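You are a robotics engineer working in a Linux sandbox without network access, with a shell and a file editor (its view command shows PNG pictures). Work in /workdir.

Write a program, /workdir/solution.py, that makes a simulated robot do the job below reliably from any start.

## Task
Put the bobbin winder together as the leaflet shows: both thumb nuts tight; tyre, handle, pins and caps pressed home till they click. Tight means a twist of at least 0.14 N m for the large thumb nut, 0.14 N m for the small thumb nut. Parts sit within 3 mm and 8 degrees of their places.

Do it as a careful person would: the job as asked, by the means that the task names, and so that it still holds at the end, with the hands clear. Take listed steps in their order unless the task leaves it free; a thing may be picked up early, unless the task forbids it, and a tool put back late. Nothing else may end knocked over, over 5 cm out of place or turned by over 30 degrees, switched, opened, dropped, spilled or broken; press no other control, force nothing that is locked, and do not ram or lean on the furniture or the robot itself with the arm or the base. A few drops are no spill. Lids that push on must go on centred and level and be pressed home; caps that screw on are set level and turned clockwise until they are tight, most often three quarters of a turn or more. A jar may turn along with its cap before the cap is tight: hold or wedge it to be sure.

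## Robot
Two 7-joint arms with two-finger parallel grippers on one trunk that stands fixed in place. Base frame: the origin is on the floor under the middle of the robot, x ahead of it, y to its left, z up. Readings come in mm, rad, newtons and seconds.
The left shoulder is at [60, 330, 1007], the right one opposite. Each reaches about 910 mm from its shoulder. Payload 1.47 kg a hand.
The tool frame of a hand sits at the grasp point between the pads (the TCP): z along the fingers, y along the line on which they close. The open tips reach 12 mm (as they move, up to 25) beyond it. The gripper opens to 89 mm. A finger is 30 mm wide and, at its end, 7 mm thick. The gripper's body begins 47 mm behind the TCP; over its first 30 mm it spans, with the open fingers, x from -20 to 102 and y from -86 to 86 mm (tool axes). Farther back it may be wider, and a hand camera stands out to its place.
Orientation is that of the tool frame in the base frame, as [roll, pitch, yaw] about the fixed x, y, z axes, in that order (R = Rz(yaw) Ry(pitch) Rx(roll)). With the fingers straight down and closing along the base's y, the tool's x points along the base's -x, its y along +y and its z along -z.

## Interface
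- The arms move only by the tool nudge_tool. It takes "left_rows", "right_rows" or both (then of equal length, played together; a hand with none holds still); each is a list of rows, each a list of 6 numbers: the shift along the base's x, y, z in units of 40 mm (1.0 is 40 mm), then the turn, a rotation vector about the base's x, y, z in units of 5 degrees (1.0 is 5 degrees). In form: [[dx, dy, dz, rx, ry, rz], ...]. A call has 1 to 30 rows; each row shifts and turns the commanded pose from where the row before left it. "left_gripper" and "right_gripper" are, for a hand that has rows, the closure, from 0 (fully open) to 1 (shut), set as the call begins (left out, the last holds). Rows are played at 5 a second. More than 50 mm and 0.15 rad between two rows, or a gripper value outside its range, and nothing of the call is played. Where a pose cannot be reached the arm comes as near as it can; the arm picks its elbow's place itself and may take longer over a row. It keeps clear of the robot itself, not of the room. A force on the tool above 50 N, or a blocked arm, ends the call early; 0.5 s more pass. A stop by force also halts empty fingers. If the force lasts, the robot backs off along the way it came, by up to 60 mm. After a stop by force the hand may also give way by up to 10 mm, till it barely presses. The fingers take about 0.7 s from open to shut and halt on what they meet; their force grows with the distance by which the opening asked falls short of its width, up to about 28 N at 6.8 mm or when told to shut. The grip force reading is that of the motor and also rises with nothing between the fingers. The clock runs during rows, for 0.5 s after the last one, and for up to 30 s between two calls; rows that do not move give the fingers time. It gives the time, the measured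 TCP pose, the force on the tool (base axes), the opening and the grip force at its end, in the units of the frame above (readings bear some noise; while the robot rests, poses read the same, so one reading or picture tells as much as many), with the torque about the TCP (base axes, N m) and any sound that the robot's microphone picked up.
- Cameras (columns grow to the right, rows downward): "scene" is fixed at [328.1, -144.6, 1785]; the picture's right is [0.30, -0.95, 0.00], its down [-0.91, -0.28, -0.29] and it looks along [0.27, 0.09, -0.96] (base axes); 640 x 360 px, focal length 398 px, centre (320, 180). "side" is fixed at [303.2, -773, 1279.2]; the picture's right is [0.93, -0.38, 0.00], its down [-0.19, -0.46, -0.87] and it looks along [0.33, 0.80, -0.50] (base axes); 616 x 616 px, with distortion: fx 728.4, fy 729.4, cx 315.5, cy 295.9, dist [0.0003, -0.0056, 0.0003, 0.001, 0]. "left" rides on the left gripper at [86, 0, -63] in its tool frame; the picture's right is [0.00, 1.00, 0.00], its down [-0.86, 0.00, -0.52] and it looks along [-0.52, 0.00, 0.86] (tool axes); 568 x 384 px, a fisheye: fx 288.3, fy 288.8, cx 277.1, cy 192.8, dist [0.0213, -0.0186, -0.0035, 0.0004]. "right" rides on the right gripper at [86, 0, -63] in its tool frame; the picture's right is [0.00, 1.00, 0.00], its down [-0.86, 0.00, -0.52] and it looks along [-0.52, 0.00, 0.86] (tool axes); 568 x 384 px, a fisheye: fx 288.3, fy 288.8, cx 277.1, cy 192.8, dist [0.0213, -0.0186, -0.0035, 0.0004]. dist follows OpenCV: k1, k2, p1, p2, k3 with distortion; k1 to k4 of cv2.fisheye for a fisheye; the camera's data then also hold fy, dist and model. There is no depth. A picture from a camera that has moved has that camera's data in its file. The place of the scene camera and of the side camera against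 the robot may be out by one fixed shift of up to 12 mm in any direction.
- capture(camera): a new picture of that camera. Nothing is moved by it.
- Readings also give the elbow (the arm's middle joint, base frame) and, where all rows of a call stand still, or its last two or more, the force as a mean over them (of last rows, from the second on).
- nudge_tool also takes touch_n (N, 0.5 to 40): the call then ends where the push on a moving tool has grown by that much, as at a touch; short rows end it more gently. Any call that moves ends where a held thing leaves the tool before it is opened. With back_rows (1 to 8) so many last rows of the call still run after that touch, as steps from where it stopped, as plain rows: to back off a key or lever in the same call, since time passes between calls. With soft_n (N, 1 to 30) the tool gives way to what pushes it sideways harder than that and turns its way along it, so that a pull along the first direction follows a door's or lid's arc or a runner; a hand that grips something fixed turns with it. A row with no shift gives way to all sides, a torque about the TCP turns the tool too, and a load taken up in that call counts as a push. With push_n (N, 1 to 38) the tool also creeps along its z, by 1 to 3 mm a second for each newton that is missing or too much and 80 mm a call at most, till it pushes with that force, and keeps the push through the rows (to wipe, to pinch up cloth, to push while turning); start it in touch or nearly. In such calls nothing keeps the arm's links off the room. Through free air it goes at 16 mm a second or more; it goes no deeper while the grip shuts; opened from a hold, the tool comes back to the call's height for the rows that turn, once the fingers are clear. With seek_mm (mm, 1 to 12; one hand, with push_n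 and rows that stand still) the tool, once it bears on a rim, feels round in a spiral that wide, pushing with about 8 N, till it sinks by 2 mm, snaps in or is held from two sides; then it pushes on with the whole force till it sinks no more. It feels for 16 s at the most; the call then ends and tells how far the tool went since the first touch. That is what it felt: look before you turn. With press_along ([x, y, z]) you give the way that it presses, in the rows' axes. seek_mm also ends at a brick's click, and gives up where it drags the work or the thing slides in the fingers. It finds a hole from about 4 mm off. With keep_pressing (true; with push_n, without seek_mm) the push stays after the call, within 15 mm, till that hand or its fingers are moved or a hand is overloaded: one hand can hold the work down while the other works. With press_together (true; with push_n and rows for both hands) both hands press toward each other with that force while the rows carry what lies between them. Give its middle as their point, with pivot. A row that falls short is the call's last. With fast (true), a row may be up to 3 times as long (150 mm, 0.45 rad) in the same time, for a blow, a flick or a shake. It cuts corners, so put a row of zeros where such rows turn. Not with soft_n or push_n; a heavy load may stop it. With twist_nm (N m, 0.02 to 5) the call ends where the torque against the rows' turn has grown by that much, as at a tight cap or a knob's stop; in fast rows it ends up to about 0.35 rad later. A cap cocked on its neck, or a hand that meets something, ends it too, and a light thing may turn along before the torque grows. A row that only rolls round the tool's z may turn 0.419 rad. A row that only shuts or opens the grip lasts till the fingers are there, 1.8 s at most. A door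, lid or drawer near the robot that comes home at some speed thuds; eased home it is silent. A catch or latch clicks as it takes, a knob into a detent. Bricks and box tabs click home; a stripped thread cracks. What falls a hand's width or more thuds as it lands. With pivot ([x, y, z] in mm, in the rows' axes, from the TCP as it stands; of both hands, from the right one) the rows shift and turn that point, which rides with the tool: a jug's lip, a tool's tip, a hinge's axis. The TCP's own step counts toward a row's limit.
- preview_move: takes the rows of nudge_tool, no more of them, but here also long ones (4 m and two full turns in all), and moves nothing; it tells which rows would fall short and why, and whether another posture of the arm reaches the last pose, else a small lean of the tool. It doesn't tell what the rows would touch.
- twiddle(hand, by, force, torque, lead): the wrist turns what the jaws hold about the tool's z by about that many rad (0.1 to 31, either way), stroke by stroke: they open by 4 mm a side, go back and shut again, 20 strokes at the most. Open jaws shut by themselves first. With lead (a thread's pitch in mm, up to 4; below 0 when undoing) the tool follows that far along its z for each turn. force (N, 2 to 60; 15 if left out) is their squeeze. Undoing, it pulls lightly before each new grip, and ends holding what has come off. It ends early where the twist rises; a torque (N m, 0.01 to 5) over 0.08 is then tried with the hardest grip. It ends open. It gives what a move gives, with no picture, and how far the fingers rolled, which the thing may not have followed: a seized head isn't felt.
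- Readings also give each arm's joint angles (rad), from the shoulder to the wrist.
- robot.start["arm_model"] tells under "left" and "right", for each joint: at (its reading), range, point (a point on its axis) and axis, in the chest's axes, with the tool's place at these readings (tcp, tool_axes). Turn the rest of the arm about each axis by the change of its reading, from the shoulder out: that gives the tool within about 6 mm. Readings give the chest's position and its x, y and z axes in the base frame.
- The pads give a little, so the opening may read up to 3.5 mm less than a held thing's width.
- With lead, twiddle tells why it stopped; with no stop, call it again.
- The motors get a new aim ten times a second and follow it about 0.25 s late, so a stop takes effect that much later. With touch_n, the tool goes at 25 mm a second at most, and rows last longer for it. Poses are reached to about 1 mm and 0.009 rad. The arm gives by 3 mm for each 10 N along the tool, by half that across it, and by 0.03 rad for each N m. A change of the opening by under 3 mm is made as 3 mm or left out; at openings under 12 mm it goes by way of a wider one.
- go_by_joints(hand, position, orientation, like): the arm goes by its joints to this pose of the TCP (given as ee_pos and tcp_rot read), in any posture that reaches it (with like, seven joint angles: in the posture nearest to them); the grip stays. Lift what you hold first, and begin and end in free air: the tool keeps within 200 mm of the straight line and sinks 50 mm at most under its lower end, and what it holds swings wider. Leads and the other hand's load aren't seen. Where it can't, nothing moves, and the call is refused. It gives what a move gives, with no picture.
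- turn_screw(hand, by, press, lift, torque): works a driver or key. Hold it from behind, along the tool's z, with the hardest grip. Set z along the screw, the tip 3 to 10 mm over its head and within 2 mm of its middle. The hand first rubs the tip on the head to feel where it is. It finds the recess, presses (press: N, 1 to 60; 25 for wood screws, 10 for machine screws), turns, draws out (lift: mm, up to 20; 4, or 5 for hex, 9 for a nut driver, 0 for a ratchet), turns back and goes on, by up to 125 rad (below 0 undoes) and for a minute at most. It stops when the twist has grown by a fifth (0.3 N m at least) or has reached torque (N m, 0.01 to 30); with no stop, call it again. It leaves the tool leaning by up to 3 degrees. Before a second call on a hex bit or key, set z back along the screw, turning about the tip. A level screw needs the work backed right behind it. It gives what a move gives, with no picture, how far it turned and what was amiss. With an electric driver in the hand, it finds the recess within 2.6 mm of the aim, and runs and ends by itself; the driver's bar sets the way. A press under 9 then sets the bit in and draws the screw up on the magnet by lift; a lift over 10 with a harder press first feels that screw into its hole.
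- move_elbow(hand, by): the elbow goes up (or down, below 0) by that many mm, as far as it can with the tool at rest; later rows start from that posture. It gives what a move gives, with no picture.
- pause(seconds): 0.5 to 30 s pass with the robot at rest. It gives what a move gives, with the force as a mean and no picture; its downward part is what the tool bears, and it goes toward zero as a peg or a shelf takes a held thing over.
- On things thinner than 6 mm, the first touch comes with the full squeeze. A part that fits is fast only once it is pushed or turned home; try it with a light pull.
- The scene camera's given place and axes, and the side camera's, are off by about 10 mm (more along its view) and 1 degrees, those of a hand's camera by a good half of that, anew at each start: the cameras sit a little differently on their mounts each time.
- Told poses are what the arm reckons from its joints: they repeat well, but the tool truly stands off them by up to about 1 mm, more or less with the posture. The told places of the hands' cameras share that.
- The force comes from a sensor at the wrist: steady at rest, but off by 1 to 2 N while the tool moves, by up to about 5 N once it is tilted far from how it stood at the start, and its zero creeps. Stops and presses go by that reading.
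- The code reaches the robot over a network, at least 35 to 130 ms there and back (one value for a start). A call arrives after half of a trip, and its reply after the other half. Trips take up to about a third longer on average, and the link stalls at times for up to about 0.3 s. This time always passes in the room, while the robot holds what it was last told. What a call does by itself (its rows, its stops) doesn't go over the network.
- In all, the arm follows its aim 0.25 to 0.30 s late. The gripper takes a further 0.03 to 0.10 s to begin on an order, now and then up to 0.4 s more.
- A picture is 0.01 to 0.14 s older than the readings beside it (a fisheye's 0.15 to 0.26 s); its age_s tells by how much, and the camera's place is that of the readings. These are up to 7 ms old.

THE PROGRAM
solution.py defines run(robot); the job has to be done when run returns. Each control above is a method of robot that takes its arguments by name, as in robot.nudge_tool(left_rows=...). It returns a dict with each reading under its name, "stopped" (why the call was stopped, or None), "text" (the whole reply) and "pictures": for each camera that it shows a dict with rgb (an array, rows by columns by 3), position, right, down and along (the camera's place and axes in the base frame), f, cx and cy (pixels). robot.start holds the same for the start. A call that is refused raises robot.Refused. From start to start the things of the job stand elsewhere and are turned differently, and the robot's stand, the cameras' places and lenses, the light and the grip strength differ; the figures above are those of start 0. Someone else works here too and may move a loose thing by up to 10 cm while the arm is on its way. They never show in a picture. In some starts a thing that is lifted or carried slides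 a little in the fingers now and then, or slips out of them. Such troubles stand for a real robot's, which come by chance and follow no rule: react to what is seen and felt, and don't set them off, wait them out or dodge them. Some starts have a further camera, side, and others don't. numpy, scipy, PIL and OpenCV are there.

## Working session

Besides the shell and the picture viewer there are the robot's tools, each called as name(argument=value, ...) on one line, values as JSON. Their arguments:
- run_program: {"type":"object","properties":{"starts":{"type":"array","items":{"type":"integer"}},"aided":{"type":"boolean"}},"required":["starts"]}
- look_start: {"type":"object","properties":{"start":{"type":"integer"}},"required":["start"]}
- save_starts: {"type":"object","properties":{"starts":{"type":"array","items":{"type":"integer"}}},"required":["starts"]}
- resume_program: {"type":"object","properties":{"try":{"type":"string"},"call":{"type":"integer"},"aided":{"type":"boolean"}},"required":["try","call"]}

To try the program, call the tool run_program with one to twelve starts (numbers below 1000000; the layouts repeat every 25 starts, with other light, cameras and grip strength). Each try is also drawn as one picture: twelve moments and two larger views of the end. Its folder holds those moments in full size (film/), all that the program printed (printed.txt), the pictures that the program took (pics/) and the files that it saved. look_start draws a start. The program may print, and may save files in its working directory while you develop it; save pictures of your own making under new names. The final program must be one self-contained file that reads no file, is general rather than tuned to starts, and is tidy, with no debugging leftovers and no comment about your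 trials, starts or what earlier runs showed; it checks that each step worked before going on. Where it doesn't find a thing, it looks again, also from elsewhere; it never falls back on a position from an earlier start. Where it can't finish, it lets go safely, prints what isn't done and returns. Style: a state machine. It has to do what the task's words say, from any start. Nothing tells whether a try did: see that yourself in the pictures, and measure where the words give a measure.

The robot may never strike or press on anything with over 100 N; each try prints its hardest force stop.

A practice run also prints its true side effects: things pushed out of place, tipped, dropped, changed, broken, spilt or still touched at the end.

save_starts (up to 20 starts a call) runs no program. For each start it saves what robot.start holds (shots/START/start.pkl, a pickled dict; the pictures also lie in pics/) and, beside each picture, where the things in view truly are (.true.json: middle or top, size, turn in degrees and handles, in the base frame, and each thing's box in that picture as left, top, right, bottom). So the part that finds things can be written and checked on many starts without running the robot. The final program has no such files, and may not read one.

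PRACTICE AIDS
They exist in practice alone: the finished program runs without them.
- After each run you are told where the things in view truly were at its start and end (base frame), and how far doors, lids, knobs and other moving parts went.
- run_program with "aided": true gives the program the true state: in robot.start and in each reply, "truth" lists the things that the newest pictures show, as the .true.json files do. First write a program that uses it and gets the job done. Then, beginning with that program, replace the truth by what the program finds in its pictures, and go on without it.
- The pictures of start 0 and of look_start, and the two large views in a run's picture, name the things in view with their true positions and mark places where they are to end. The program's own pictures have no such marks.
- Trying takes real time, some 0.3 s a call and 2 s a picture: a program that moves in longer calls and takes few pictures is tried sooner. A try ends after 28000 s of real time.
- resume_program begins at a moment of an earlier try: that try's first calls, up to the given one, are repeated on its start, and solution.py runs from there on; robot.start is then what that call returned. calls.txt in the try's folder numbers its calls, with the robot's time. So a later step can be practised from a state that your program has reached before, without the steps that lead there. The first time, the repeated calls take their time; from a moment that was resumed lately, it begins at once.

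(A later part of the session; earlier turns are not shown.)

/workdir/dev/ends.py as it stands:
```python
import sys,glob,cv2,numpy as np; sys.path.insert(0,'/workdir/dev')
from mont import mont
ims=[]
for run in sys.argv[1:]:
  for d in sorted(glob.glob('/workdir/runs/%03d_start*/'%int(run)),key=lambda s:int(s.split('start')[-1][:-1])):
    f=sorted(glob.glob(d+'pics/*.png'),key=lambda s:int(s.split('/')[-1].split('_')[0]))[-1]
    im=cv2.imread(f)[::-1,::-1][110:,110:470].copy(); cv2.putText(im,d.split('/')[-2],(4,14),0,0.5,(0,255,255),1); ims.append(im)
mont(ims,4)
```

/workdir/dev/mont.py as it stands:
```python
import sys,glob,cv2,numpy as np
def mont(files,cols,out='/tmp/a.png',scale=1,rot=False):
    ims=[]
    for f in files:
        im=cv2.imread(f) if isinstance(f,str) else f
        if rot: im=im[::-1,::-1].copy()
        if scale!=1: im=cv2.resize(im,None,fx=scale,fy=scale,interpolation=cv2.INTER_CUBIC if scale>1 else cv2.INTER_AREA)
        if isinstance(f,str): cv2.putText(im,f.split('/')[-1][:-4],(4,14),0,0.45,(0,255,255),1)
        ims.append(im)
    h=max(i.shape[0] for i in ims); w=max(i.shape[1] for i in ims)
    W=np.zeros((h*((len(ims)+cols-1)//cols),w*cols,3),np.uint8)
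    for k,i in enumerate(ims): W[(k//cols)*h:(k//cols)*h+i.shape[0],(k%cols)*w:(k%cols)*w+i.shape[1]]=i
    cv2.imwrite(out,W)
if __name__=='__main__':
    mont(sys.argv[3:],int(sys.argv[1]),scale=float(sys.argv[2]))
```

View /tmp/a.png

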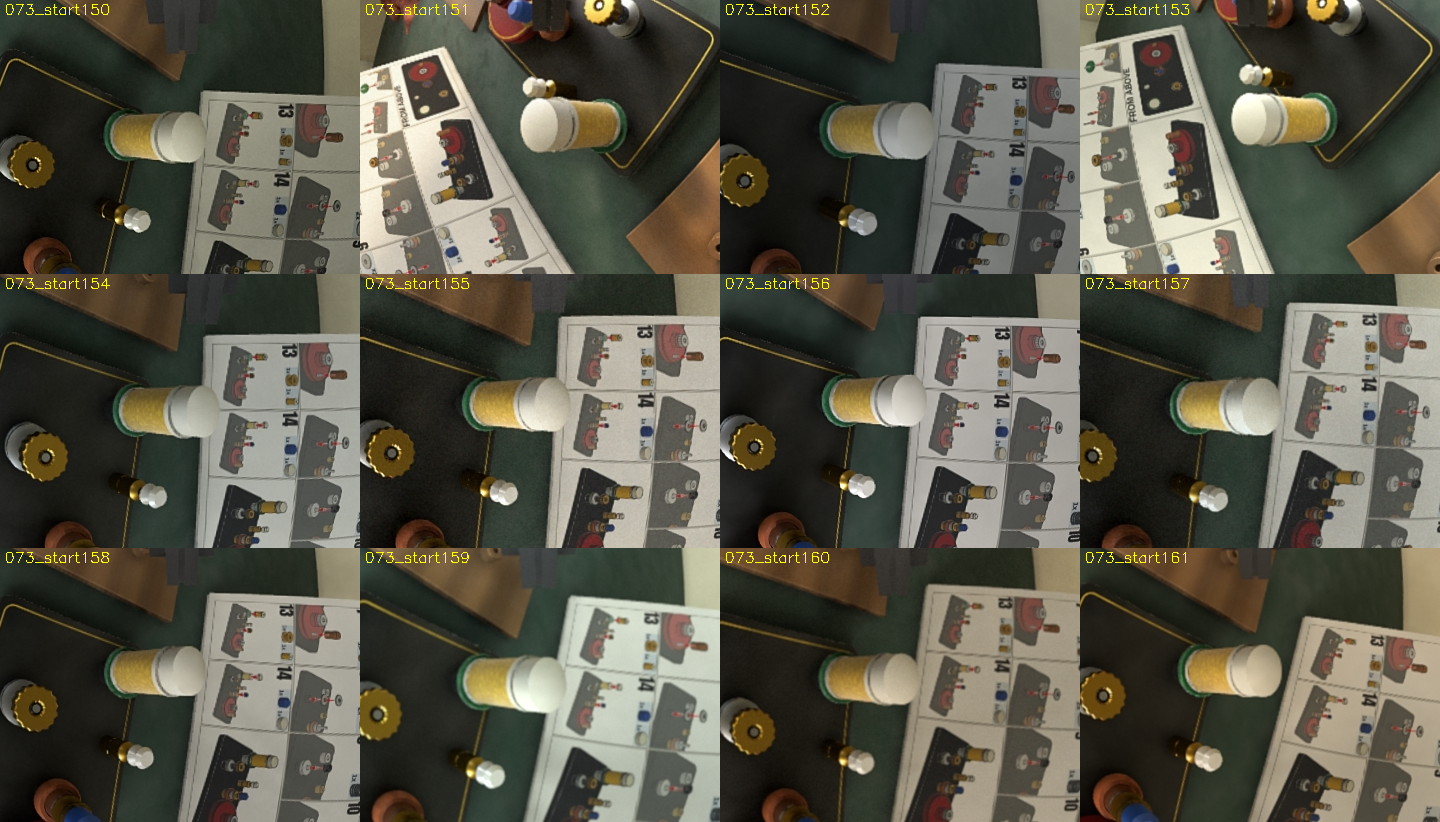

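run_program(starts=[162,163,164,165,166,167,168,169,170,171,172,173])

```text
start 162: the program ran to its end; ended at 2281 s after 1647 calls; force stops 0; side effects: none; picture: runs/074_start162/film.png
truly, at the start (base frame, mm): brass spacer middle [612.0, -349.0, 745.0], turned 123.0 degrees; brass spacer middle [522.0, -122.0, 745.0], turned -19.0 degrees; bobbin spindle middle [530.0, 31.0, 761.0], turned 166.0 degrees; brass bobbin middle [534.0, -249.0, 746.0], turned -135.0 degrees; drive wheel middle [762.0, -235.0, 761.0], turned -90.0 degrees; tension disc middle [602.0, 280.0, 758.0], turned -90.0 degrees; tension disc middle [602.0, 340.0, 758.0], turned -90.0 degrees; tension spring middle [632.0, 99.0, 746.0], turned -52.0 degrees; felt pad middle [677.0, 295.0, 758.0], turned -90.0 degrees; cotton spool middle [772.0, 365.0, 769.0], turned -90.0 degrees; rubber tyre middle [671.0, -292.0, 752.0], turned 17.0 degrees; bobbin cap middle [672.0, -160.0, 755.0], turned -90.0 degrees; large thumb nut middle [869.0, -210.0, 747.0], turned 53.0 degrees; crank handle middle [732.0, -56.0, 754.0], turned 136.0 degrees; small thumb nut middle [650.0, 539.0, 746.0], turned -40.0 degrees; spool pin middle [526.0, 284.0, 748.0], turned -164.0 degrees
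truly, at the end (base frame, mm): brass spacer middle [736.0, 30.0, 761.0], turned 154.0 degrees; brass spacer middle [737.0, 91.0, 761.0], turned -4.0 degrees; bobbin spindle middle [737.0, 91.0, 787.0], turned 178.0 degrees; brass bobbin middle [737.0, 91.0, 793.0], turned -105.0 degrees; drive wheel middle [737.0, 31.0, 779.0], turned -91.0 degrees; tension disc middle [704.0, 148.0, 773.0], turned -121.0 degrees; tension disc middle [704.0, 148.0, 768.0], turned -120.0 degrees; tension spring middle [705.0, 148.0, 782.0], turned -111.0 degrees; felt pad middle [766.0, 182.0, 780.0], turned -103.0 degrees; cotton spool middle [765.0, 182.0, 804.0], turned -128.0 degrees; rubber tyre middle [737.0, 91.0, 773.0], turned 47.0 degrees; bobbin cap middle [737.0, 91.0, 808.0], turned 15.0 degrees; large thumb nut middle [737.0, 30.0, 798.0], turned 83.0 degrees; crank handle middle [736.0, -2.0, 796.0], turned -107.0 degrees; small thumb nut middle [704.0, 148.0, 794.0], turned -79.0 degrees; spool pin middle [765.0, 183.0, 795.0], turned 90.0 degrees
Fitted: spacer
Fitted: spacer
Fitted: bobbin spindle
Fitted: rubber tyre
Fitted: drive wheel
Fitted: large thumb nut
Fitted: crank handle
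Fitted: tension disc
Fitted: tension disc
Fitted: tension spring
Fitted: small thumb nut
Setback in FIT: the spool pin slipped out of the fingers
Fitted: spool pin
Fitted: thread guide
Fitted: felt pad
Fitted: cotton spool
Fitted: brass bobbin
Fitted: bobbin cap
Fitted: spool cap
The bobbin winder is put together.

start 163: the program ran to its end; ended at 2294 s after 1711 calls; force stops 0; side effects: none; picture: runs/074_start163/film.png
truly, at the start (base frame, mm): brass spacer middle [627.0, 17.0, 745.0], turned -110.0 degrees; brass spacer middle [516.0, -281.0, 745.0], turned -26.0 degrees; bobbin spindle middle [845.0, -24.0, 761.0], turned 13.0 degrees; brass bobbin middle [578.0, -401.0, 746.0], turned -142.0 degrees; drive wheel middle [686.0, -434.0, 753.0], turned 145.0 degrees; tension disc middle [602.0, 230.0, 758.0], turned -90.0 degrees; tension disc middle [602.0, 290.0, 758.0], turned -90.0 degrees; tension spring middle [637.0, 119.0, 746.0], turned 46.0 degrees; felt pad middle [677.0, 245.0, 758.0], turned -90.0 degrees; cotton spool middle [772.0, 315.0, 769.0], turned -90.0 degrees; rubber tyre middle [560.0, -197.0, 750.0], turned 70.0 degrees; bobbin cap middle [672.0, -210.0, 755.0], turned -90.0 degrees; large thumb nut middle [525.0, 34.0, 747.0], turned 109.0 degrees; crank handle middle [716.0, -178.0, 757.0], turned 28.0 degrees; small thumb nut middle [577.0, 119.0, 746.0], turned -32.0 degrees; spool pin middle [714.0, 484.0, 748.0], turned 35.0 degrees
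truly, at the end (base frame, mm): brass spacer middle [736.0, -20.0, 761.0], turned -118.0 degrees; brass spacer middle [736.0, 41.0, 761.0], turned 18.0 degrees; bobbin spindle middle [736.0, 41.0, 787.0], turned 10.0 degrees; brass bobbin middle [736.0, 41.0, 793.0], turned -105.0 degrees; drive wheel middle [736.0, -19.0, 779.0], turned -91.0 degrees; tension disc middle [704.0, 99.0, 768.0], turned -135.0 degrees; tension disc middle [704.0, 98.0, 773.0], turned -91.0 degrees; tension spring middle [704.0, 98.0, 782.0], turned 107.0 degrees; felt pad middle [767.0, 132.0, 780.0], turned -96.0 degrees; cotton spool middle [766.0, 132.0, 803.0], turned -113.0 degrees; rubber tyre middle [736.0, 41.0, 773.0], turned 84.0 degrees; bobbin cap middle [736.0, 41.0, 808.0], turned -127.0 degrees; large thumb nut middle [736.0, -20.0, 797.0], turned 94.0 degrees; crank handle middle [736.0, -52.0, 796.0], turned -128.0 degrees; small thumb nut middle [704.0, 98.0, 794.0], turned -74.0 degrees; spool pin middle [766.0, 133.0, 795.0], turned 128.0 degrees
Fitted: spacer
Fitted: spacer
Fitted: bobbin spindle
Setback in SET_DOWN: the rubber tyre slipped out of the fingers
Fitted: rubber tyre
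Fitted: drive wheel
Fitted: large thumb nut
Fitted: crank handle
Fitted: tension disc
Fitted: tension disc
Fitted: tension spring
Fitted: small thumb nut
Setback in SET_DOWN: the spool pin slipped out of the fingers
Fitted: spool pin
Fitted: thread guide
Fitted: felt pad
Fitted: cotton spool
Fitted: brass bobbin
Fitted: bobbin cap
Fitted: spool cap
The bobbin winder is put together.

start 164: the program ran to its end; ended at 2520 s after 1795 calls; force stops 0; side effects: none; picture: runs/074_start164/film.png
truly, at the start (base frame, mm): brass spacer middle [908.0, -211.0, 745.0], turned -179.0 degrees; brass spacer middle [544.0, -145.0, 745.0], turned 66.0 degrees; bobbin spindle middle [632.0, 27.0, 761.0], turned 63.0 degrees; brass bobbin middle [734.0, -73.0, 754.0], turned 125.0 degrees; drive wheel middle [668.0, -333.0, 758.0], turned -152.0 degrees; tension disc middle [602.0, 280.0, 758.0], turned -90.0 degrees; tension disc middle [602.0, 340.0, 758.0], turned -90.0 degrees; tension spring middle [584.0, 169.0, 746.0], turned -78.0 degrees; felt pad middle [677.0, 295.0, 758.0], turned -90.0 degrees; cotton spool middle [772.0, 365.0, 769.0], turned -90.0 degrees; rubber tyre middle [800.0, -72.0, 752.0], turned 134.0 degrees; bobbin cap middle [672.0, -160.0, 755.0], turned -90.0 degrees; large thumb nut middle [535.0, -216.0, 747.0], turned 129.0 degrees; crank handle middle [613.0, -200.0, 757.0], turned 103.0 degrees; small thumb nut middle [633.0, 194.0, 746.0], turned 7.0 degrees; spool pin middle [778.0, 250.0, 751.0], turned -36.0 degrees
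truly, at the end (base frame, mm): brass spacer middle [737.0, 31.0, 761.0], turned -152.0 degrees; brass spacer middle [737.0, 90.0, 761.0], turned -153.0 degrees; bobbin spindle middle [737.0, 91.0, 787.0], turned 62.0 degrees; brass bobbin middle [737.0, 91.0, 793.0], turned 133.0 degrees; drive wheel middle [737.0, 31.0, 779.0], turned -92.0 degrees; tension disc middle [705.0, 148.0, 773.0], turned -83.0 degrees; tension disc middle [705.0, 148.0, 768.0], turned -154.0 degrees; tension spring middle [705.0, 148.0, 782.0], turned -35.0 degrees; felt pad middle [767.0, 182.0, 780.0], turned -105.0 degrees; cotton spool middle [767.0, 183.0, 803.0], turned -157.0 degrees; rubber tyre middle [737.0, 91.0, 773.0], turned 164.0 degrees; bobbin cap middle [737.0, 91.0, 808.0], turned -75.0 degrees; large thumb nut middle [737.0, 30.0, 798.0], turned 162.0 degrees; crank handle middle [736.0, -2.0, 796.0], turned 157.0 degrees; small thumb nut middle [705.0, 148.0, 794.0], turned -79.0 degrees; spool pin middle [767.0, 182.0, 795.0], turned -180.0 degrees
Fitted: spacer
Fitted: spacer
Fitted: bobbin spindle
Fitted: rubber tyre
Fitted: drive wheel
Fitted: large thumb nut
Fitted: crank handle
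Fitted: tension disc
Fitted: tension disc
Fitted: tension spring
Fitted: small thumb nut
Fitted: spool pin
Setback in FIT: the thread guide slipped out of the fingers
Setback in PICK: the fingers met something on their way to the thread guide
Setback in PICK: the fingers met something on their way to the thread guide
Fitted: thread guide
Fitted: felt pad
Fitted: cotton spool
Fitted: brass bobbin
Fitted: bobbin cap
Fitted: spool cap
The bobbin winder is put together.

start 165: the program ran to its end; ended at 2399 s after 1749 calls; force stops 0; side effects: none; picture: runs/074_start165/film.png
truly, at the start (base frame, mm): brass spacer middle [530.0, 205.0, 745.0], turned 25.0 degrees; brass spacer middle [747.0, -253.0, 753.0], turned -6.0 degrees; bobbin spindle middle [572.0, 178.0, 761.0], turned 177.0 degrees; brass bobbin middle [643.0, -106.0, 754.0], turned -171.0 degrees; drive wheel middle [584.0, 12.0, 753.0], turned 85.0 degrees; tension disc middle [602.0, 280.0, 758.0], turned -90.0 degrees; tension disc middle [602.0, 340.0, 758.0], turned -90.0 degrees; tension spring middle [713.0, 249.0, 754.0], turned -43.0 degrees; felt pad middle [677.0, 295.0, 758.0], turned -90.0 degrees; cotton spool middle [772.0, 365.0, 769.0], turned -90.0 degrees; rubber tyre middle [791.0, -76.0, 752.0], turned -47.0 degrees; bobbin cap middle [669.0, -158.0, 755.0], turned -86.0 degrees; large thumb nut middle [807.0, -358.0, 747.0], turned 102.0 degrees; crank handle middle [614.0, 87.0, 748.0], turned 82.0 degrees; small thumb nut middle [714.0, 512.0, 746.0], turned -127.0 degrees; spool pin middle [787.0, 306.0, 756.0], turned 165.0 degrees
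truly, at the end (base frame, mm): brass spacer middle [737.0, 31.0, 761.0], turned 18.0 degrees; brass spacer middle [736.0, 90.0, 761.0], turned 3.0 degrees; bobbin spindle middle [737.0, 91.0, 787.0], turned 166.0 degrees; brass bobbin middle [737.0, 91.0, 793.0], turned 152.0 degrees; drive wheel middle [737.0, 31.0, 779.0], turned -90.0 degrees; tension disc middle [705.0, 148.0, 773.0], turned -158.0 degrees; tension disc middle [704.0, 148.0, 768.0], turned -165.0 degrees; tension spring middle [705.0, 148.0, 782.0], turned -59.0 degrees; felt pad middle [767.0, 182.0, 780.0], turned -117.0 degrees; cotton spool middle [766.0, 183.0, 803.0], turned 2.0 degrees; rubber tyre middle [737.0, 91.0, 773.0], turned -62.0 degrees; bobbin cap middle [737.0, 91.0, 808.0], turned -68.0 degrees; large thumb nut middle [737.0, 30.0, 798.0], turned 140.0 degrees; crank handle middle [736.0, -2.0, 796.0], turned 15.0 degrees; small thumb nut middle [704.0, 148.0, 794.0], turned 133.0 degrees; spool pin middle [766.0, 182.0, 795.0], turned 135.0 degrees
Fitted: spacer
Fitted: spacer
Fitted: bobbin spindle
Fitted: rubber tyre
Setback in PICK: the drive wheel slipped out of the fingers
Fitted: drive wheel
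Fitted: large thumb nut
Fitted: crank handle
Fitted: tension disc
Fitted: tension disc
Fitted: tension spring
Fitted: small thumb nut
Fitted: spool pin
Fitted: thread guide
Fitted: felt pad
Setback in FIT: the cotton spool slipped out of the fingers
Fitted: cotton spool
Fitted: brass bobbin
Fitted: bobbin cap
Fitted: spool cap
The bobbin winder is put together.

start 166: the program ran to its end; ended at 3081 s after 2284 calls; force stops 0; side effects: none; picture: runs/074_start166/film.png
truly, at the start (base frame, mm): brass spacer middle [736.0, -351.0, 745.0], turned -5.0 degrees; brass spacer middle [522.0, -142.0, 745.0], turned -55.0 degrees; bobbin spindle middle [594.0, -226.0, 769.0], turned 75.0 degrees; brass bobbin middle [554.0, 52.0, 746.0], turned 32.0 degrees; drive wheel middle [898.0, -237.0, 753.0], turned -10.0 degrees; tension disc middle [602.0, 280.0, 758.0], turned -90.0 degrees; tension disc middle [602.0, 340.0, 758.0], turned -90.0 degrees; tension spring middle [526.0, 313.0, 746.0], turned 57.0 degrees; felt pad middle [677.0, 295.0, 758.0], turned -90.0 degrees; cotton spool middle [772.0, 365.0, 769.0], turned -90.0 degrees; rubber tyre middle [615.0, -26.0, 744.0], turned 131.0 degrees; bobbin cap middle [672.0, -160.0, 755.0], turned -90.0 degrees; large thumb nut middle [586.0, -275.0, 755.0], turned -70.0 degrees; crank handle middle [637.0, 76.0, 748.0], turned -85.0 degrees; small thumb nut middle [750.0, 251.0, 754.0], turned -110.0 degrees; spool pin middle [546.0, 459.0, 748.0], turned 172.0 degrees
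truly, at the end (base frame, mm): brass spacer middle [737.0, 91.0, 761.0], turned 11.0 degrees; brass spacer middle [737.0, 31.0, 761.0], turned -23.0 degrees; bobbin spindle middle [737.0, 91.0, 787.0], turned 98.0 degrees; brass bobbin middle [737.0, 91.0, 793.0], turned 32.0 degrees; drive wheel middle [737.0, 31.0, 779.0], turned -90.0 degrees; tension disc middle [705.0, 148.0, 773.0], turned -150.0 degrees; tension disc middle [705.0, 148.0, 768.0], turned 30.0 degrees; tension spring middle [706.0, 148.0, 782.0], turned 110.0 degrees; felt pad middle [766.0, 182.0, 780.0], turned -105.0 degrees; cotton spool middle [766.0, 183.0, 804.0], turned -97.0 degrees; rubber tyre middle [737.0, 91.0, 773.0], turned 163.0 degrees; bobbin cap middle [737.0, 91.0, 808.0], turned -100.0 degrees; large thumb nut middle [737.0, 30.0, 798.0], turned -45.0 degrees; crank handle middle [737.0, -2.0, 796.0], turned 157.0 degrees; small thumb nut middle [705.0, 148.0, 794.0], turned 38.0 degrees; spool pin middle [766.0, 183.0, 795.0], turned 59.0 degrees
Fitted: spacer
Setback in PICK: the spacer slipped out of the fingers
Fitted: spacer
Fitted: bobbin spindle
Fitted: rubber tyre
Fitted: drive wheel
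Fitted: large thumb nut
Fitted: crank handle
Fitted: tension disc
Fitted: tension disc
Fitted: tension spring
Fitted: small thumb nut
Setback in PICK: the spool pin slipped out of the fingers
Setback in PLAN: there is no way to grip the spool pin
Setback in PLAN: there is no way to grip the spool pin
Setback in PLAN: there is no way to grip the spool pin
Fitted: spool pin
Fitted: thread guide
Fitted: felt pad
Fitted: cotton spool
Fitted: brass bobbin
Setback in PICK: the bobbin cap slipped out of the fingers
Setback in PICK: the bobbin cap is no longer there
Fitted: bobbin cap
Fitted: spool cap
The bobbin winder is put together.

start 167: the program ran to its end; ended at 2290 s after 1586 calls; force stops 0; side effects: none; picture: runs/074_start167/film.png
truly, at the start (base frame, mm): brass spacer middle [634.0, -131.0, 753.0], turned 158.0 degrees; brass spacer middle [854.0, -185.0, 745.0], turned 174.0 degrees; bobbin spindle middle [729.0, -279.0, 769.0], turned -18.0 degrees; brass bobbin middle [528.0, -175.0, 746.0], turned 131.0 degrees; drive wheel middle [702.0, -383.0, 758.0], turned -68.0 degrees; tension disc middle [602.0, 230.0, 758.0], turned -90.0 degrees; tension disc middle [602.0, 290.0, 758.0], turned -90.0 degrees; tension spring middle [528.0, 403.0, 746.0], turned 108.0 degrees; felt pad middle [677.0, 245.0, 758.0], turned -90.0 degrees; cotton spool middle [772.0, 315.0, 769.0], turned -90.0 degrees; rubber tyre middle [600.0, -349.0, 752.0], turned 147.0 degrees; bobbin cap middle [672.0, -210.0, 755.0], turned -90.0 degrees; large thumb nut middle [571.0, 13.0, 747.0], turned -91.0 degrees; crank handle middle [621.0, 85.0, 749.0], turned 129.0 degrees; small thumb nut middle [556.0, 373.0, 750.0], turned -89.0 degrees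; spool pin middle [587.0, 447.0, 751.0], turned -59.0 degrees
truly, at the end (base frame, mm): brass spacer middle [737.0, -20.0, 761.0], turned -89.0 degrees; brass spacer middle [737.0, 41.0, 761.0], turned -177.0 degrees; bobbin spindle middle [737.0, 41.0, 787.0], turned 3.0 degrees; brass bobbin middle [737.0, 41.0, 793.0], turned 161.0 degrees; drive wheel middle [737.0, -19.0, 779.0], turned -89.0 degrees; tension disc middle [705.0, 98.0, 773.0], turned -105.0 degrees; tension disc middle [705.0, 98.0, 768.0], turned -60.0 degrees; tension spring middle [705.0, 98.0, 782.0], turned 0.0 degrees; felt pad middle [766.0, 133.0, 780.0], turned -97.0 degrees; cotton spool middle [766.0, 133.0, 804.0], turned -113.0 degrees; rubber tyre middle [737.0, 41.0, 773.0], turned 72.0 degrees; bobbin cap middle [737.0, 41.0, 808.0], turned -142.0 degrees; large thumb nut middle [737.0, -20.0, 797.0], turned -99.0 degrees; crank handle middle [737.0, -52.0, 796.0], turned 74.0 degrees; small thumb nut middle [705.0, 98.0, 794.0], turned 102.0 degrees; spool pin middle [766.0, 133.0, 795.0], turned 106.0 degrees
Fitted: spacer
Fitted: spacer
Fitted: bobbin spindle
Fitted: rubber tyre
Fitted: drive wheel
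Fitted: large thumb nut
Fitted: crank handle
Fitted: tension disc
Fitted: tension disc
Fitted: tension spring
Fitted: small thumb nut
Fitted: spool pin
Fitted: thread guide
Fitted: felt pad
Fitted: cotton spool
Fitted: brass bobbin
Fitted: bobbin cap
Fitted: spool cap
The bobbin winder is put together.

start 168: the program ran to its end; ended at 1978 s after 1419 calls; force stops 0; side effects: none; picture: runs/074_start168/film.png
truly, at the start (base frame, mm): brass spacer middle [638.0, 5.0, 745.0], turned -85.0 degrees; brass spacer middle [836.0, -40.0, 745.0], turned -99.0 degrees; bobbin spindle middle [536.0, -421.0, 761.0], turned 120.0 degrees; brass bobbin middle [586.0, -444.0, 746.0], turned 78.0 degrees; drive wheel middle [725.0, -385.0, 761.0], turned 51.0 degrees; tension disc middle [602.0, 180.0, 758.0], turned -90.0 degrees; tension disc middle [602.0, 240.0, 758.0], turned -90.0 degrees; tension spring middle [697.0, 448.0, 746.0], turned 6.0 degrees; felt pad middle [677.0, 195.0, 758.0], turned -90.0 degrees; cotton spool middle [772.0, 265.0, 769.0], turned -90.0 degrees; rubber tyre middle [514.0, -339.0, 744.0], turned 15.0 degrees; bobbin cap middle [672.0, -260.0, 755.0], turned -90.0 degrees; large thumb nut middle [534.0, -273.0, 747.0], turned -8.0 degrees; crank handle middle [556.0, -128.0, 748.0], turned 130.0 degrees; small thumb nut middle [586.0, -1.0, 746.0], turned -175.0 degrees; spool pin middle [532.0, 298.0, 748.0], turned 138.0 degrees
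truly, at the end (base frame, mm): brass spacer middle [736.0, -69.0, 761.0], turned -95.0 degrees; brass spacer middle [737.0, -9.0, 761.0], turned -123.0 degrees; bobbin spindle middle [736.0, -9.0, 787.0], turned 158.0 degrees; brass bobbin middle [736.0, -9.0, 793.0], turned 115.0 degrees; drive wheel middle [736.0, -69.0, 779.0], turned -93.0 degrees; tension disc middle [705.0, 48.0, 773.0], turned -100.0 degrees; tension disc middle [705.0, 48.0, 768.0], turned -112.0 degrees; tension spring middle [706.0, 47.0, 782.0], turned -24.0 degrees; felt pad middle [767.0, 82.0, 780.0], turned -97.0 degrees; cotton spool middle [767.0, 83.0, 803.0], turned -112.0 degrees; rubber tyre middle [736.0, -9.0, 773.0], turned 22.0 degrees; bobbin cap middle [736.0, -9.0, 808.0], turned -158.0 degrees; large thumb nut middle [736.0, -70.0, 798.0], turned 16.0 degrees; crank handle middle [735.0, -102.0, 796.0], turned 25.0 degrees; small thumb nut middle [705.0, 48.0, 794.0], turned -173.0 degrees; spool pin middle [767.0, 82.0, 795.0], turned 89.0 degrees
Fitted: spacer
Fitted: spacer
Fitted: bobbin spindle
Fitted: rubber tyre
Fitted: drive wheel
Fitted: large thumb nut
Fitted: crank handle
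Fitted: tension disc
Fitted: tension disc
Fitted: tension spring
Fitted: small thumb nut
Fitted: spool pin
Fitted: thread guide
Fitted: felt pad
Fitted: cotton spool
Fitted: brass bobbin
Fitted: bobbin cap
Fitted: spool cap
The bobbin winder is put together.

start 169: the program ran to its end; ended at 2030 s after 1490 calls; force stops 0; side effects: none; picture: runs/074_start169/film.png
truly, at the start (base frame, mm): brass spacer middle [635.0, 85.0, 745.0], turned -103.0 degrees; brass spacer middle [586.0, -53.0, 745.0], turned -169.0 degrees; bobbin spindle middle [590.0, 41.0, 761.0], turned 151.0 degrees; brass bobbin middle [621.0, -124.0, 746.0], turned -108.0 degrees; drive wheel middle [718.0, -392.0, 761.0], turned 43.0 degrees; tension disc middle [597.0, 187.0, 758.0], turned -91.0 degrees; tension disc middle [597.0, 247.0, 758.0], turned -91.0 degrees; tension spring middle [831.0, 78.0, 746.0], turned -21.0 degrees; felt pad middle [672.0, 201.0, 758.0], turned -91.0 degrees; cotton spool middle [768.0, 270.0, 769.0], turned -91.0 degrees; rubber tyre middle [618.0, -391.0, 752.0], turned 104.0 degrees; bobbin cap middle [672.0, -260.0, 755.0], turned -90.0 degrees; large thumb nut middle [537.0, -79.0, 747.0], turned -52.0 degrees; crank handle middle [586.0, -302.0, 757.0], turned 163.0 degrees; small thumb nut middle [520.0, 107.0, 746.0], turned -166.0 degrees; spool pin middle [689.0, 370.0, 756.0], turned -171.0 degrees
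truly, at the end (base frame, mm): brass spacer middle [736.0, -69.0, 761.0], turned -119.0 degrees; brass spacer middle [736.0, -9.0, 761.0], turned 176.0 degrees; bobbin spindle middle [736.0, -9.0, 787.0], turned 148.0 degrees; brass bobbin middle [736.0, -9.0, 793.0], turned -108.0 degrees; drive wheel middle [737.0, -69.0, 779.0], turned -89.0 degrees; tension disc middle [705.0, 49.0, 773.0], turned -105.0 degrees; tension disc middle [705.0, 49.0, 768.0], turned -121.0 degrees; tension spring middle [705.0, 47.0, 782.0], turned -27.0 degrees; felt pad middle [767.0, 82.0, 780.0], turned -96.0 degrees; cotton spool middle [766.0, 83.0, 804.0], turned -113.0 degrees; rubber tyre middle [736.0, -9.0, 773.0], turned 137.0 degrees; bobbin cap middle [736.0, -9.0, 808.0], turned -68.0 degrees; large thumb nut middle [737.0, -70.0, 798.0], turned -44.0 degrees; crank handle middle [737.0, -102.0, 796.0], turned 60.0 degrees; small thumb nut middle [705.0, 48.0, 794.0], turned -173.0 degrees; spool pin middle [766.0, 83.0, 795.0], turned 121.0 degrees
Fitted: spacer
Fitted: spacer
Fitted: bobbin spindle
Fitted: rubber tyre
Fitted: drive wheel
Fitted: large thumb nut
Fitted: crank handle
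Fitted: tension disc
Fitted: tension disc
Fitted: tension spring
Fitted: small thumb nut
Fitted: spool pin
Fitted: thread guide
Fitted: felt pad
Fitted: cotton spool
Fitted: brass bobbin
Fitted: bobbin cap
Fitted: spool cap
The bobbin winder is put together.

start 170: the program ran to its end; ended at 2354 s after 1595 calls; force stops 0; side effects: none; picture: runs/074_start170/film.png
truly, at the start (base frame, mm): brass spacer middle [601.0, -75.0, 745.0], turned -67.0 degrees; brass spacer middle [633.0, 16.0, 745.0], turned -153.0 degrees; bobbin spindle middle [570.0, -459.0, 761.0], turned 60.0 degrees; brass bobbin middle [598.0, -411.0, 754.0], turned -105.0 degrees; drive wheel middle [768.0, -343.0, 761.0], turned -90.0 degrees; tension disc middle [602.0, 180.0, 758.0], turned -90.0 degrees; tension disc middle [602.0, 240.0, 758.0], turned -90.0 degrees; tension spring middle [536.0, -48.0, 746.0], turned -117.0 degrees; felt pad middle [677.0, 195.0, 758.0], turned -90.0 degrees; cotton spool middle [772.0, 265.0, 769.0], turned -90.0 degrees; rubber tyre middle [755.0, -511.0, 744.0], turned -116.0 degrees; bobbin cap middle [677.0, -269.0, 755.0], turned -90.0 degrees; large thumb nut middle [634.0, -312.0, 755.0], turned 123.0 degrees; crank handle middle [509.0, -330.0, 748.0], turned 169.0 degrees; small thumb nut middle [703.0, 151.0, 754.0], turned 129.0 degrees; spool pin middle [852.0, 240.0, 748.0], turned 148.0 degrees
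truly, at the end (base frame, mm): brass spacer middle [737.0, -9.0, 761.0], turned -75.0 degrees; brass spacer middle [737.0, -70.0, 761.0], turned -153.0 degrees; bobbin spindle middle [736.0, -10.0, 787.0], turned 100.0 degrees; brass bobbin middle [737.0, -10.0, 793.0], turned -165.0 degrees; drive wheel middle [737.0, -69.0, 779.0], turned -89.0 degrees; tension disc middle [705.0, 48.0, 773.0], turned -99.0 degrees; tension disc middle [705.0, 48.0, 768.0], turned -110.0 degrees; tension spring middle [705.0, 47.0, 782.0], turned -118.0 degrees; felt pad middle [767.0, 82.0, 780.0], turned -96.0 degrees; cotton spool middle [766.0, 83.0, 803.0], turned -105.0 degrees; rubber tyre middle [736.0, -10.0, 773.0], turned -102.0 degrees; bobbin cap middle [736.0, -10.0, 808.0], turned 38.0 degrees; large thumb nut middle [737.0, -70.0, 798.0], turned 150.0 degrees; crank handle middle [737.0, -102.0, 796.0], turned -91.0 degrees; small thumb nut middle [705.0, 48.0, 794.0], turned 2.0 degrees; spool pin middle [767.0, 82.0, 795.0], turned 109.0 degrees
Fitted: spacer
Fitted: spacer
Fitted: bobbin spindle
Fitted: rubber tyre
Fitted: drive wheel
Fitted: large thumb nut
Fitted: crank handle
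Fitted: tension disc
Fitted: tension disc
Fitted: tension spring
Fitted: small thumb nut
Setback in SET_DOWN: the spool pin slipped out of the fingers
Fitted: spool pin
Fitted: thread guide
Fitted: felt pad
Fitted: cotton spool
Fitted: brass bobbin
Fitted: bobbin cap
Fitted: spool cap
The bobbin winder is put together.

start 171: the program ran to its end; ended at 2204 s after 1562 calls; force stops 0; side effects: none; picture: runs/074_start171/film.png
truly, at the start (base frame, mm): brass spacer middle [648.0, -29.0, 745.0], turned 114.0 degrees; brass spacer middle [623.0, -108.0, 753.0], turned -75.0 degrees; bobbin spindle middle [565.0, -10.0, 761.0], turned -18.0 degrees; brass bobbin middle [807.0, -332.0, 746.0], turned -83.0 degrees; drive wheel middle [864.0, -201.0, 757.0], turned 140.0 degrees; tension disc middle [615.0, 265.0, 758.0], turned -83.0 degrees; tension disc middle [607.0, 325.0, 758.0], turned -83.0 degrees; tension spring middle [632.0, 16.0, 746.0], turned -143.0 degrees; felt pad middle [687.0, 290.0, 758.0], turned -83.0 degrees; cotton spool middle [772.0, 371.0, 769.0], turned -83.0 degrees; rubber tyre middle [721.0, -116.0, 752.0], turned 83.0 degrees; bobbin cap middle [672.0, -160.0, 755.0], turned -90.0 degrees; large thumb nut middle [630.0, -348.0, 747.0], turned 161.0 degrees; crank handle middle [523.0, 115.0, 748.0], turned 68.0 degrees; small thumb nut middle [607.0, 104.0, 746.0], turned -168.0 degrees; spool pin middle [707.0, 239.0, 751.0], turned -44.0 degrees
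truly, at the end (base frame, mm): brass spacer middle [737.0, 91.0, 761.0], turned 115.0 degrees; brass spacer middle [737.0, 31.0, 761.0], turned -55.0 degrees; bobbin spindle middle [736.0, 91.0, 787.0], turned -13.0 degrees; brass bobbin middle [737.0, 91.0, 793.0], turned -53.0 degrees; drive wheel middle [737.0, 30.0, 779.0], turned -92.0 degrees; tension disc middle [705.0, 148.0, 773.0], turned -90.0 degrees; tension disc middle [704.0, 148.0, 768.0], turned -60.0 degrees; tension spring middle [705.0, 147.0, 782.0], turned 180.0 degrees; felt pad middle [766.0, 182.0, 780.0], turned -98.0 degrees; cotton spool middle [766.0, 182.0, 803.0], turned -105.0 degrees; rubber tyre middle [736.0, 91.0, 773.0], turned 95.0 degrees; bobbin cap middle [736.0, 91.0, 808.0], turned -78.0 degrees; large thumb nut middle [737.0, 30.0, 798.0], turned -168.0 degrees; crank handle middle [736.0, -3.0, 796.0], turned -61.0 degrees; small thumb nut middle [704.0, 148.0, 794.0], turned 149.0 degrees; spool pin middle [766.0, 182.0, 795.0], turned 90.0 degrees
Fitted: spacer
Fitted: spacer
Fitted: bobbin spindle
Fitted: rubber tyre
Fitted: drive wheel
Fitted: large thumb nut
Fitted: crank handle
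Fitted: tension disc
Fitted: tension disc
Fitted: tension spring
Fitted: small thumb nut
Fitted: spool pin
Fitted: thread guide
Fitted: felt pad
Fitted: cotton spool
Fitted: brass bobbin
Fitted: bobbin cap
Fitted: spool cap
The bobbin winder is put together.

start 172: the program ran to its end; ended at 2165 s after 1533 calls; force stops 0; side effects: none; picture: runs/074_start172/film.png
truly, at the start (base frame, mm): brass spacer middle [487.0, -329.0, 745.0], turned -117.0 degrees; brass spacer middle [587.0, -132.0, 745.0], turned 148.0 degrees; bobbin spindle middle [537.0, -139.0, 761.0], turned -155.0 degrees; brass bobbin middle [469.0, -475.0, 746.0], turned 156.0 degrees; drive wheel middle [678.0, -490.0, 757.0], turned 156.0 degrees; tension disc middle [552.0, 130.0, 758.0], turned -90.0 degrees; tension disc middle [552.0, 190.0, 758.0], turned -90.0 degrees; tension spring middle [574.0, -18.0, 746.0], turned 147.0 degrees; felt pad middle [627.0, 145.0, 758.0], turned -90.0 degrees; cotton spool middle [722.0, 215.0, 769.0], turned -90.0 degrees; rubber tyre middle [549.0, -490.0, 744.0], turned 175.0 degrees; bobbin cap middle [622.0, -310.0, 755.0], turned -90.0 degrees; large thumb nut middle [695.0, -207.0, 751.0], turned 163.0 degrees; crank handle middle [464.0, -268.0, 748.0], turned -155.0 degrees; small thumb nut middle [813.0, 225.0, 746.0], turned -12.0 degrees; spool pin middle [587.0, 373.0, 748.0], turned 173.0 degrees
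truly, at the end (base frame, mm): brass spacer middle [687.0, -120.0, 761.0], turned -121.0 degrees; brass spacer middle [687.0, -59.0, 761.0], turned 103.0 degrees; bobbin spindle middle [687.0, -59.0, 787.0], turned 151.0 degrees; brass bobbin middle [687.0, -59.0, 793.0], turned 81.0 degrees; drive wheel middle [687.0, -119.0, 779.0], turned -93.0 degrees; tension disc middle [655.0, -1.0, 773.0], turned 98.0 degrees; tension disc middle [655.0, -2.0, 768.0], turned -136.0 degrees; tension spring middle [656.0, -2.0, 782.0], turned 57.0 degrees; felt pad middle [717.0, 32.0, 780.0], turned -97.0 degrees; cotton spool middle [717.0, 33.0, 803.0], turned -97.0 degrees; rubber tyre middle [687.0, -59.0, 773.0], turned 152.0 degrees; bobbin cap middle [687.0, -59.0, 808.0], turned -82.0 degrees; large thumb nut middle [687.0, -120.0, 798.0], turned -73.0 degrees; crank handle middle [685.0, -152.0, 796.0], turned -158.0 degrees; small thumb nut middle [655.0, -2.0, 794.0], turned -39.0 degrees; spool pin middle [717.0, 32.0, 795.0], turned 120.0 degrees
Fitted: spacer
Fitted: spacer
Fitted: bobbin spindle
Fitted: rubber tyre
Fitted: drive wheel
Fitted: large thumb nut
Fitted: crank handle
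Fitted: tension disc
Fitted: tension disc
Fitted: tension spring
Fitted: small thumb nut
Fitted: spool pin
Fitted: thread guide
Fitted: felt pad
Fitted: cotton spool
Fitted: brass bobbin
Fitted: bobbin cap
Fitted: spool cap
The bobbin winder is put together.

start 173: the program ran to its end; ended at 2480 s after 1739 calls; force stops 0; side effects: none; picture: runs/074_start173/film.png
truly, at the start (base frame, mm): brass spacer middle [628.0, -376.0, 745.0], turned -75.0 degrees; brass spacer middle [594.0, -125.0, 753.0], turned 14.0 degrees; bobbin spindle middle [542.0, -239.0, 761.0], turned -40.0 degrees; brass bobbin middle [617.0, 128.0, 746.0], turned 165.0 degrees; drive wheel middle [646.0, -294.0, 761.0], turned 14.0 degrees; tension disc middle [602.0, 280.0, 758.0], turned -90.0 degrees; tension disc middle [602.0, 340.0, 758.0], turned -90.0 degrees; tension spring middle [534.0, 303.0, 746.0], turned -106.0 degrees; felt pad middle [677.0, 295.0, 758.0], turned -90.0 degrees; cotton spool middle [772.0, 365.0, 769.0], turned -90.0 degrees; rubber tyre middle [571.0, 50.0, 744.0], turned -159.0 degrees; bobbin cap middle [672.0, -160.0, 755.0], turned -90.0 degrees; large thumb nut middle [518.0, -41.0, 747.0], turned -104.0 degrees; crank handle middle [832.0, 231.0, 749.0], turned 119.0 degrees; small thumb nut middle [567.0, 204.0, 746.0], turned 165.0 degrees; spool pin middle [531.0, 426.0, 748.0], turned 151.0 degrees
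truly, at the end (base frame, mm): brass spacer middle [737.0, 91.0, 761.0], turned -53.0 degrees; brass spacer middle [737.0, 30.0, 761.0], turned 57.0 degrees; bobbin spindle middle [737.0, 91.0, 787.0], turned -17.0 degrees; brass bobbin middle [736.0, 91.0, 793.0], turned 150.0 degrees; drive wheel middle [737.0, 31.0, 779.0], turned -91.0 degrees; tension disc middle [705.0, 149.0, 773.0], turned 37.0 degrees; tension disc middle [705.0, 148.0, 768.0], turned 7.0 degrees; tension spring middle [704.0, 147.0, 782.0], turned 139.0 degrees; felt pad middle [767.0, 183.0, 780.0], turned -105.0 degrees; cotton spool middle [767.0, 182.0, 803.0], turned -110.0 degrees; rubber tyre middle [737.0, 91.0, 773.0], turned -133.0 degrees; bobbin cap middle [737.0, 91.0, 808.0], turned -82.0 degrees; large thumb nut middle [737.0, 30.0, 798.0], turned -89.0 degrees; crank handle middle [736.0, -2.0, 796.0], turned -81.0 degrees; small thumb nut middle [705.0, 148.0, 794.0], turned 103.0 degrees; spool pin middle [767.0, 182.0, 795.0], turned 120.0 degrees
Fitted: spacer
Fitted: spacer
Fitted: bobbin spindle
Fitted: rubber tyre
Fitted: drive wheel
Fitted: large thumb nut
Fitted: crank handle
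Fitted: tension disc
Fitted: tension disc
Setback in PICK: the tension spring is no longer there
Fitted: tension spring
Fitted: small thumb nut
Fitted: spool pin
Fitted: thread guide
Fitted: felt pad
Fitted: cotton spool
Fitted: brass bobbin
Fitted: bobbin cap
Fitted: spool cap
The bobbin winder is put together.
```

```bash
cd /workdir && python dev/ends.py 74 && cmp solution.py dev/final_c.py && cmp solution.py runs/074_start173/solution.py && echo same; cat runs/07[34]_*/printed.txt | grep Setback | sed -E 's/.*(slipped out|met something|did not get hold|no longer there|no way to grip|not seen where).*/\1/' | sort | uniq -c; echo "tries with slips: $(grep -l slipped runs/07[34]_*/printed.txt | wc -l)"; grep -h "put together\|Not done" runs/07[34]_*/printed.txt | sort | uniq -c; grep -nE "open\(|HOOKS|#DEV|truth|pickle|imread|imwrite|^import|^from" solution.py; grep -niE "#.*(trial|start [0-9]|earlier run|probe)" solution.py
```

```text
same
      2 did not get hold
      3 met something
      3 no longer there
      3 no way to grip
      3 not seen where
     14 slipped out
tries with slips: 9
     24 The bobbin winder is put together.
8:import copy
9:import itertools
10:import re
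11:from collections import Counter
12:from dataclasses import dataclass, replace
13:from enum import Enum, auto
14:from functools import cache, cached_property, lru_cache
16:import cv2
17:import numpy as np
18:from scipy import ndimage
19:from scipy.optimize import least_squares, linear_sum_assignment
20:from scipy.spatial.transform import Rotation
```

View /tmp/a.png

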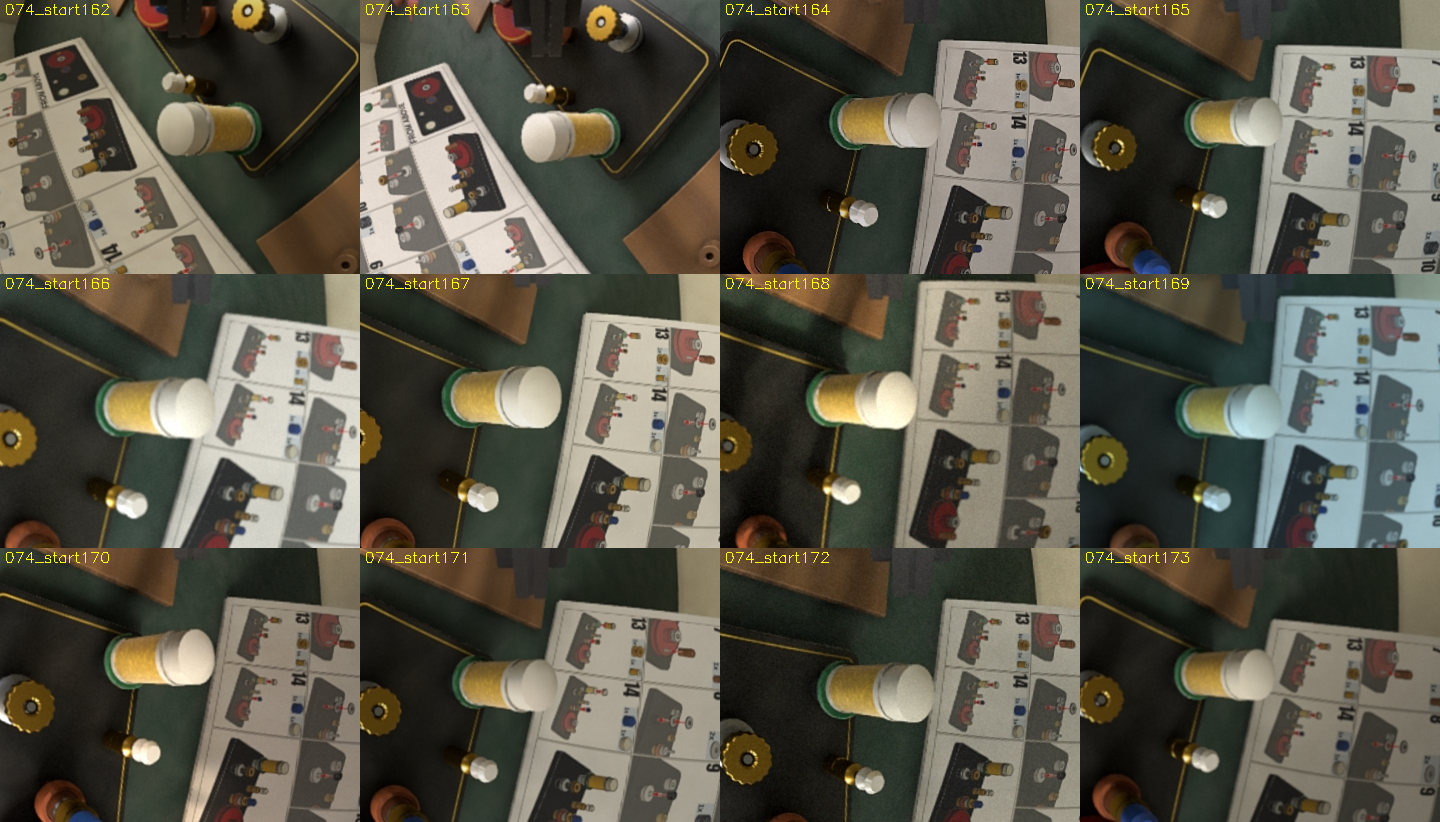

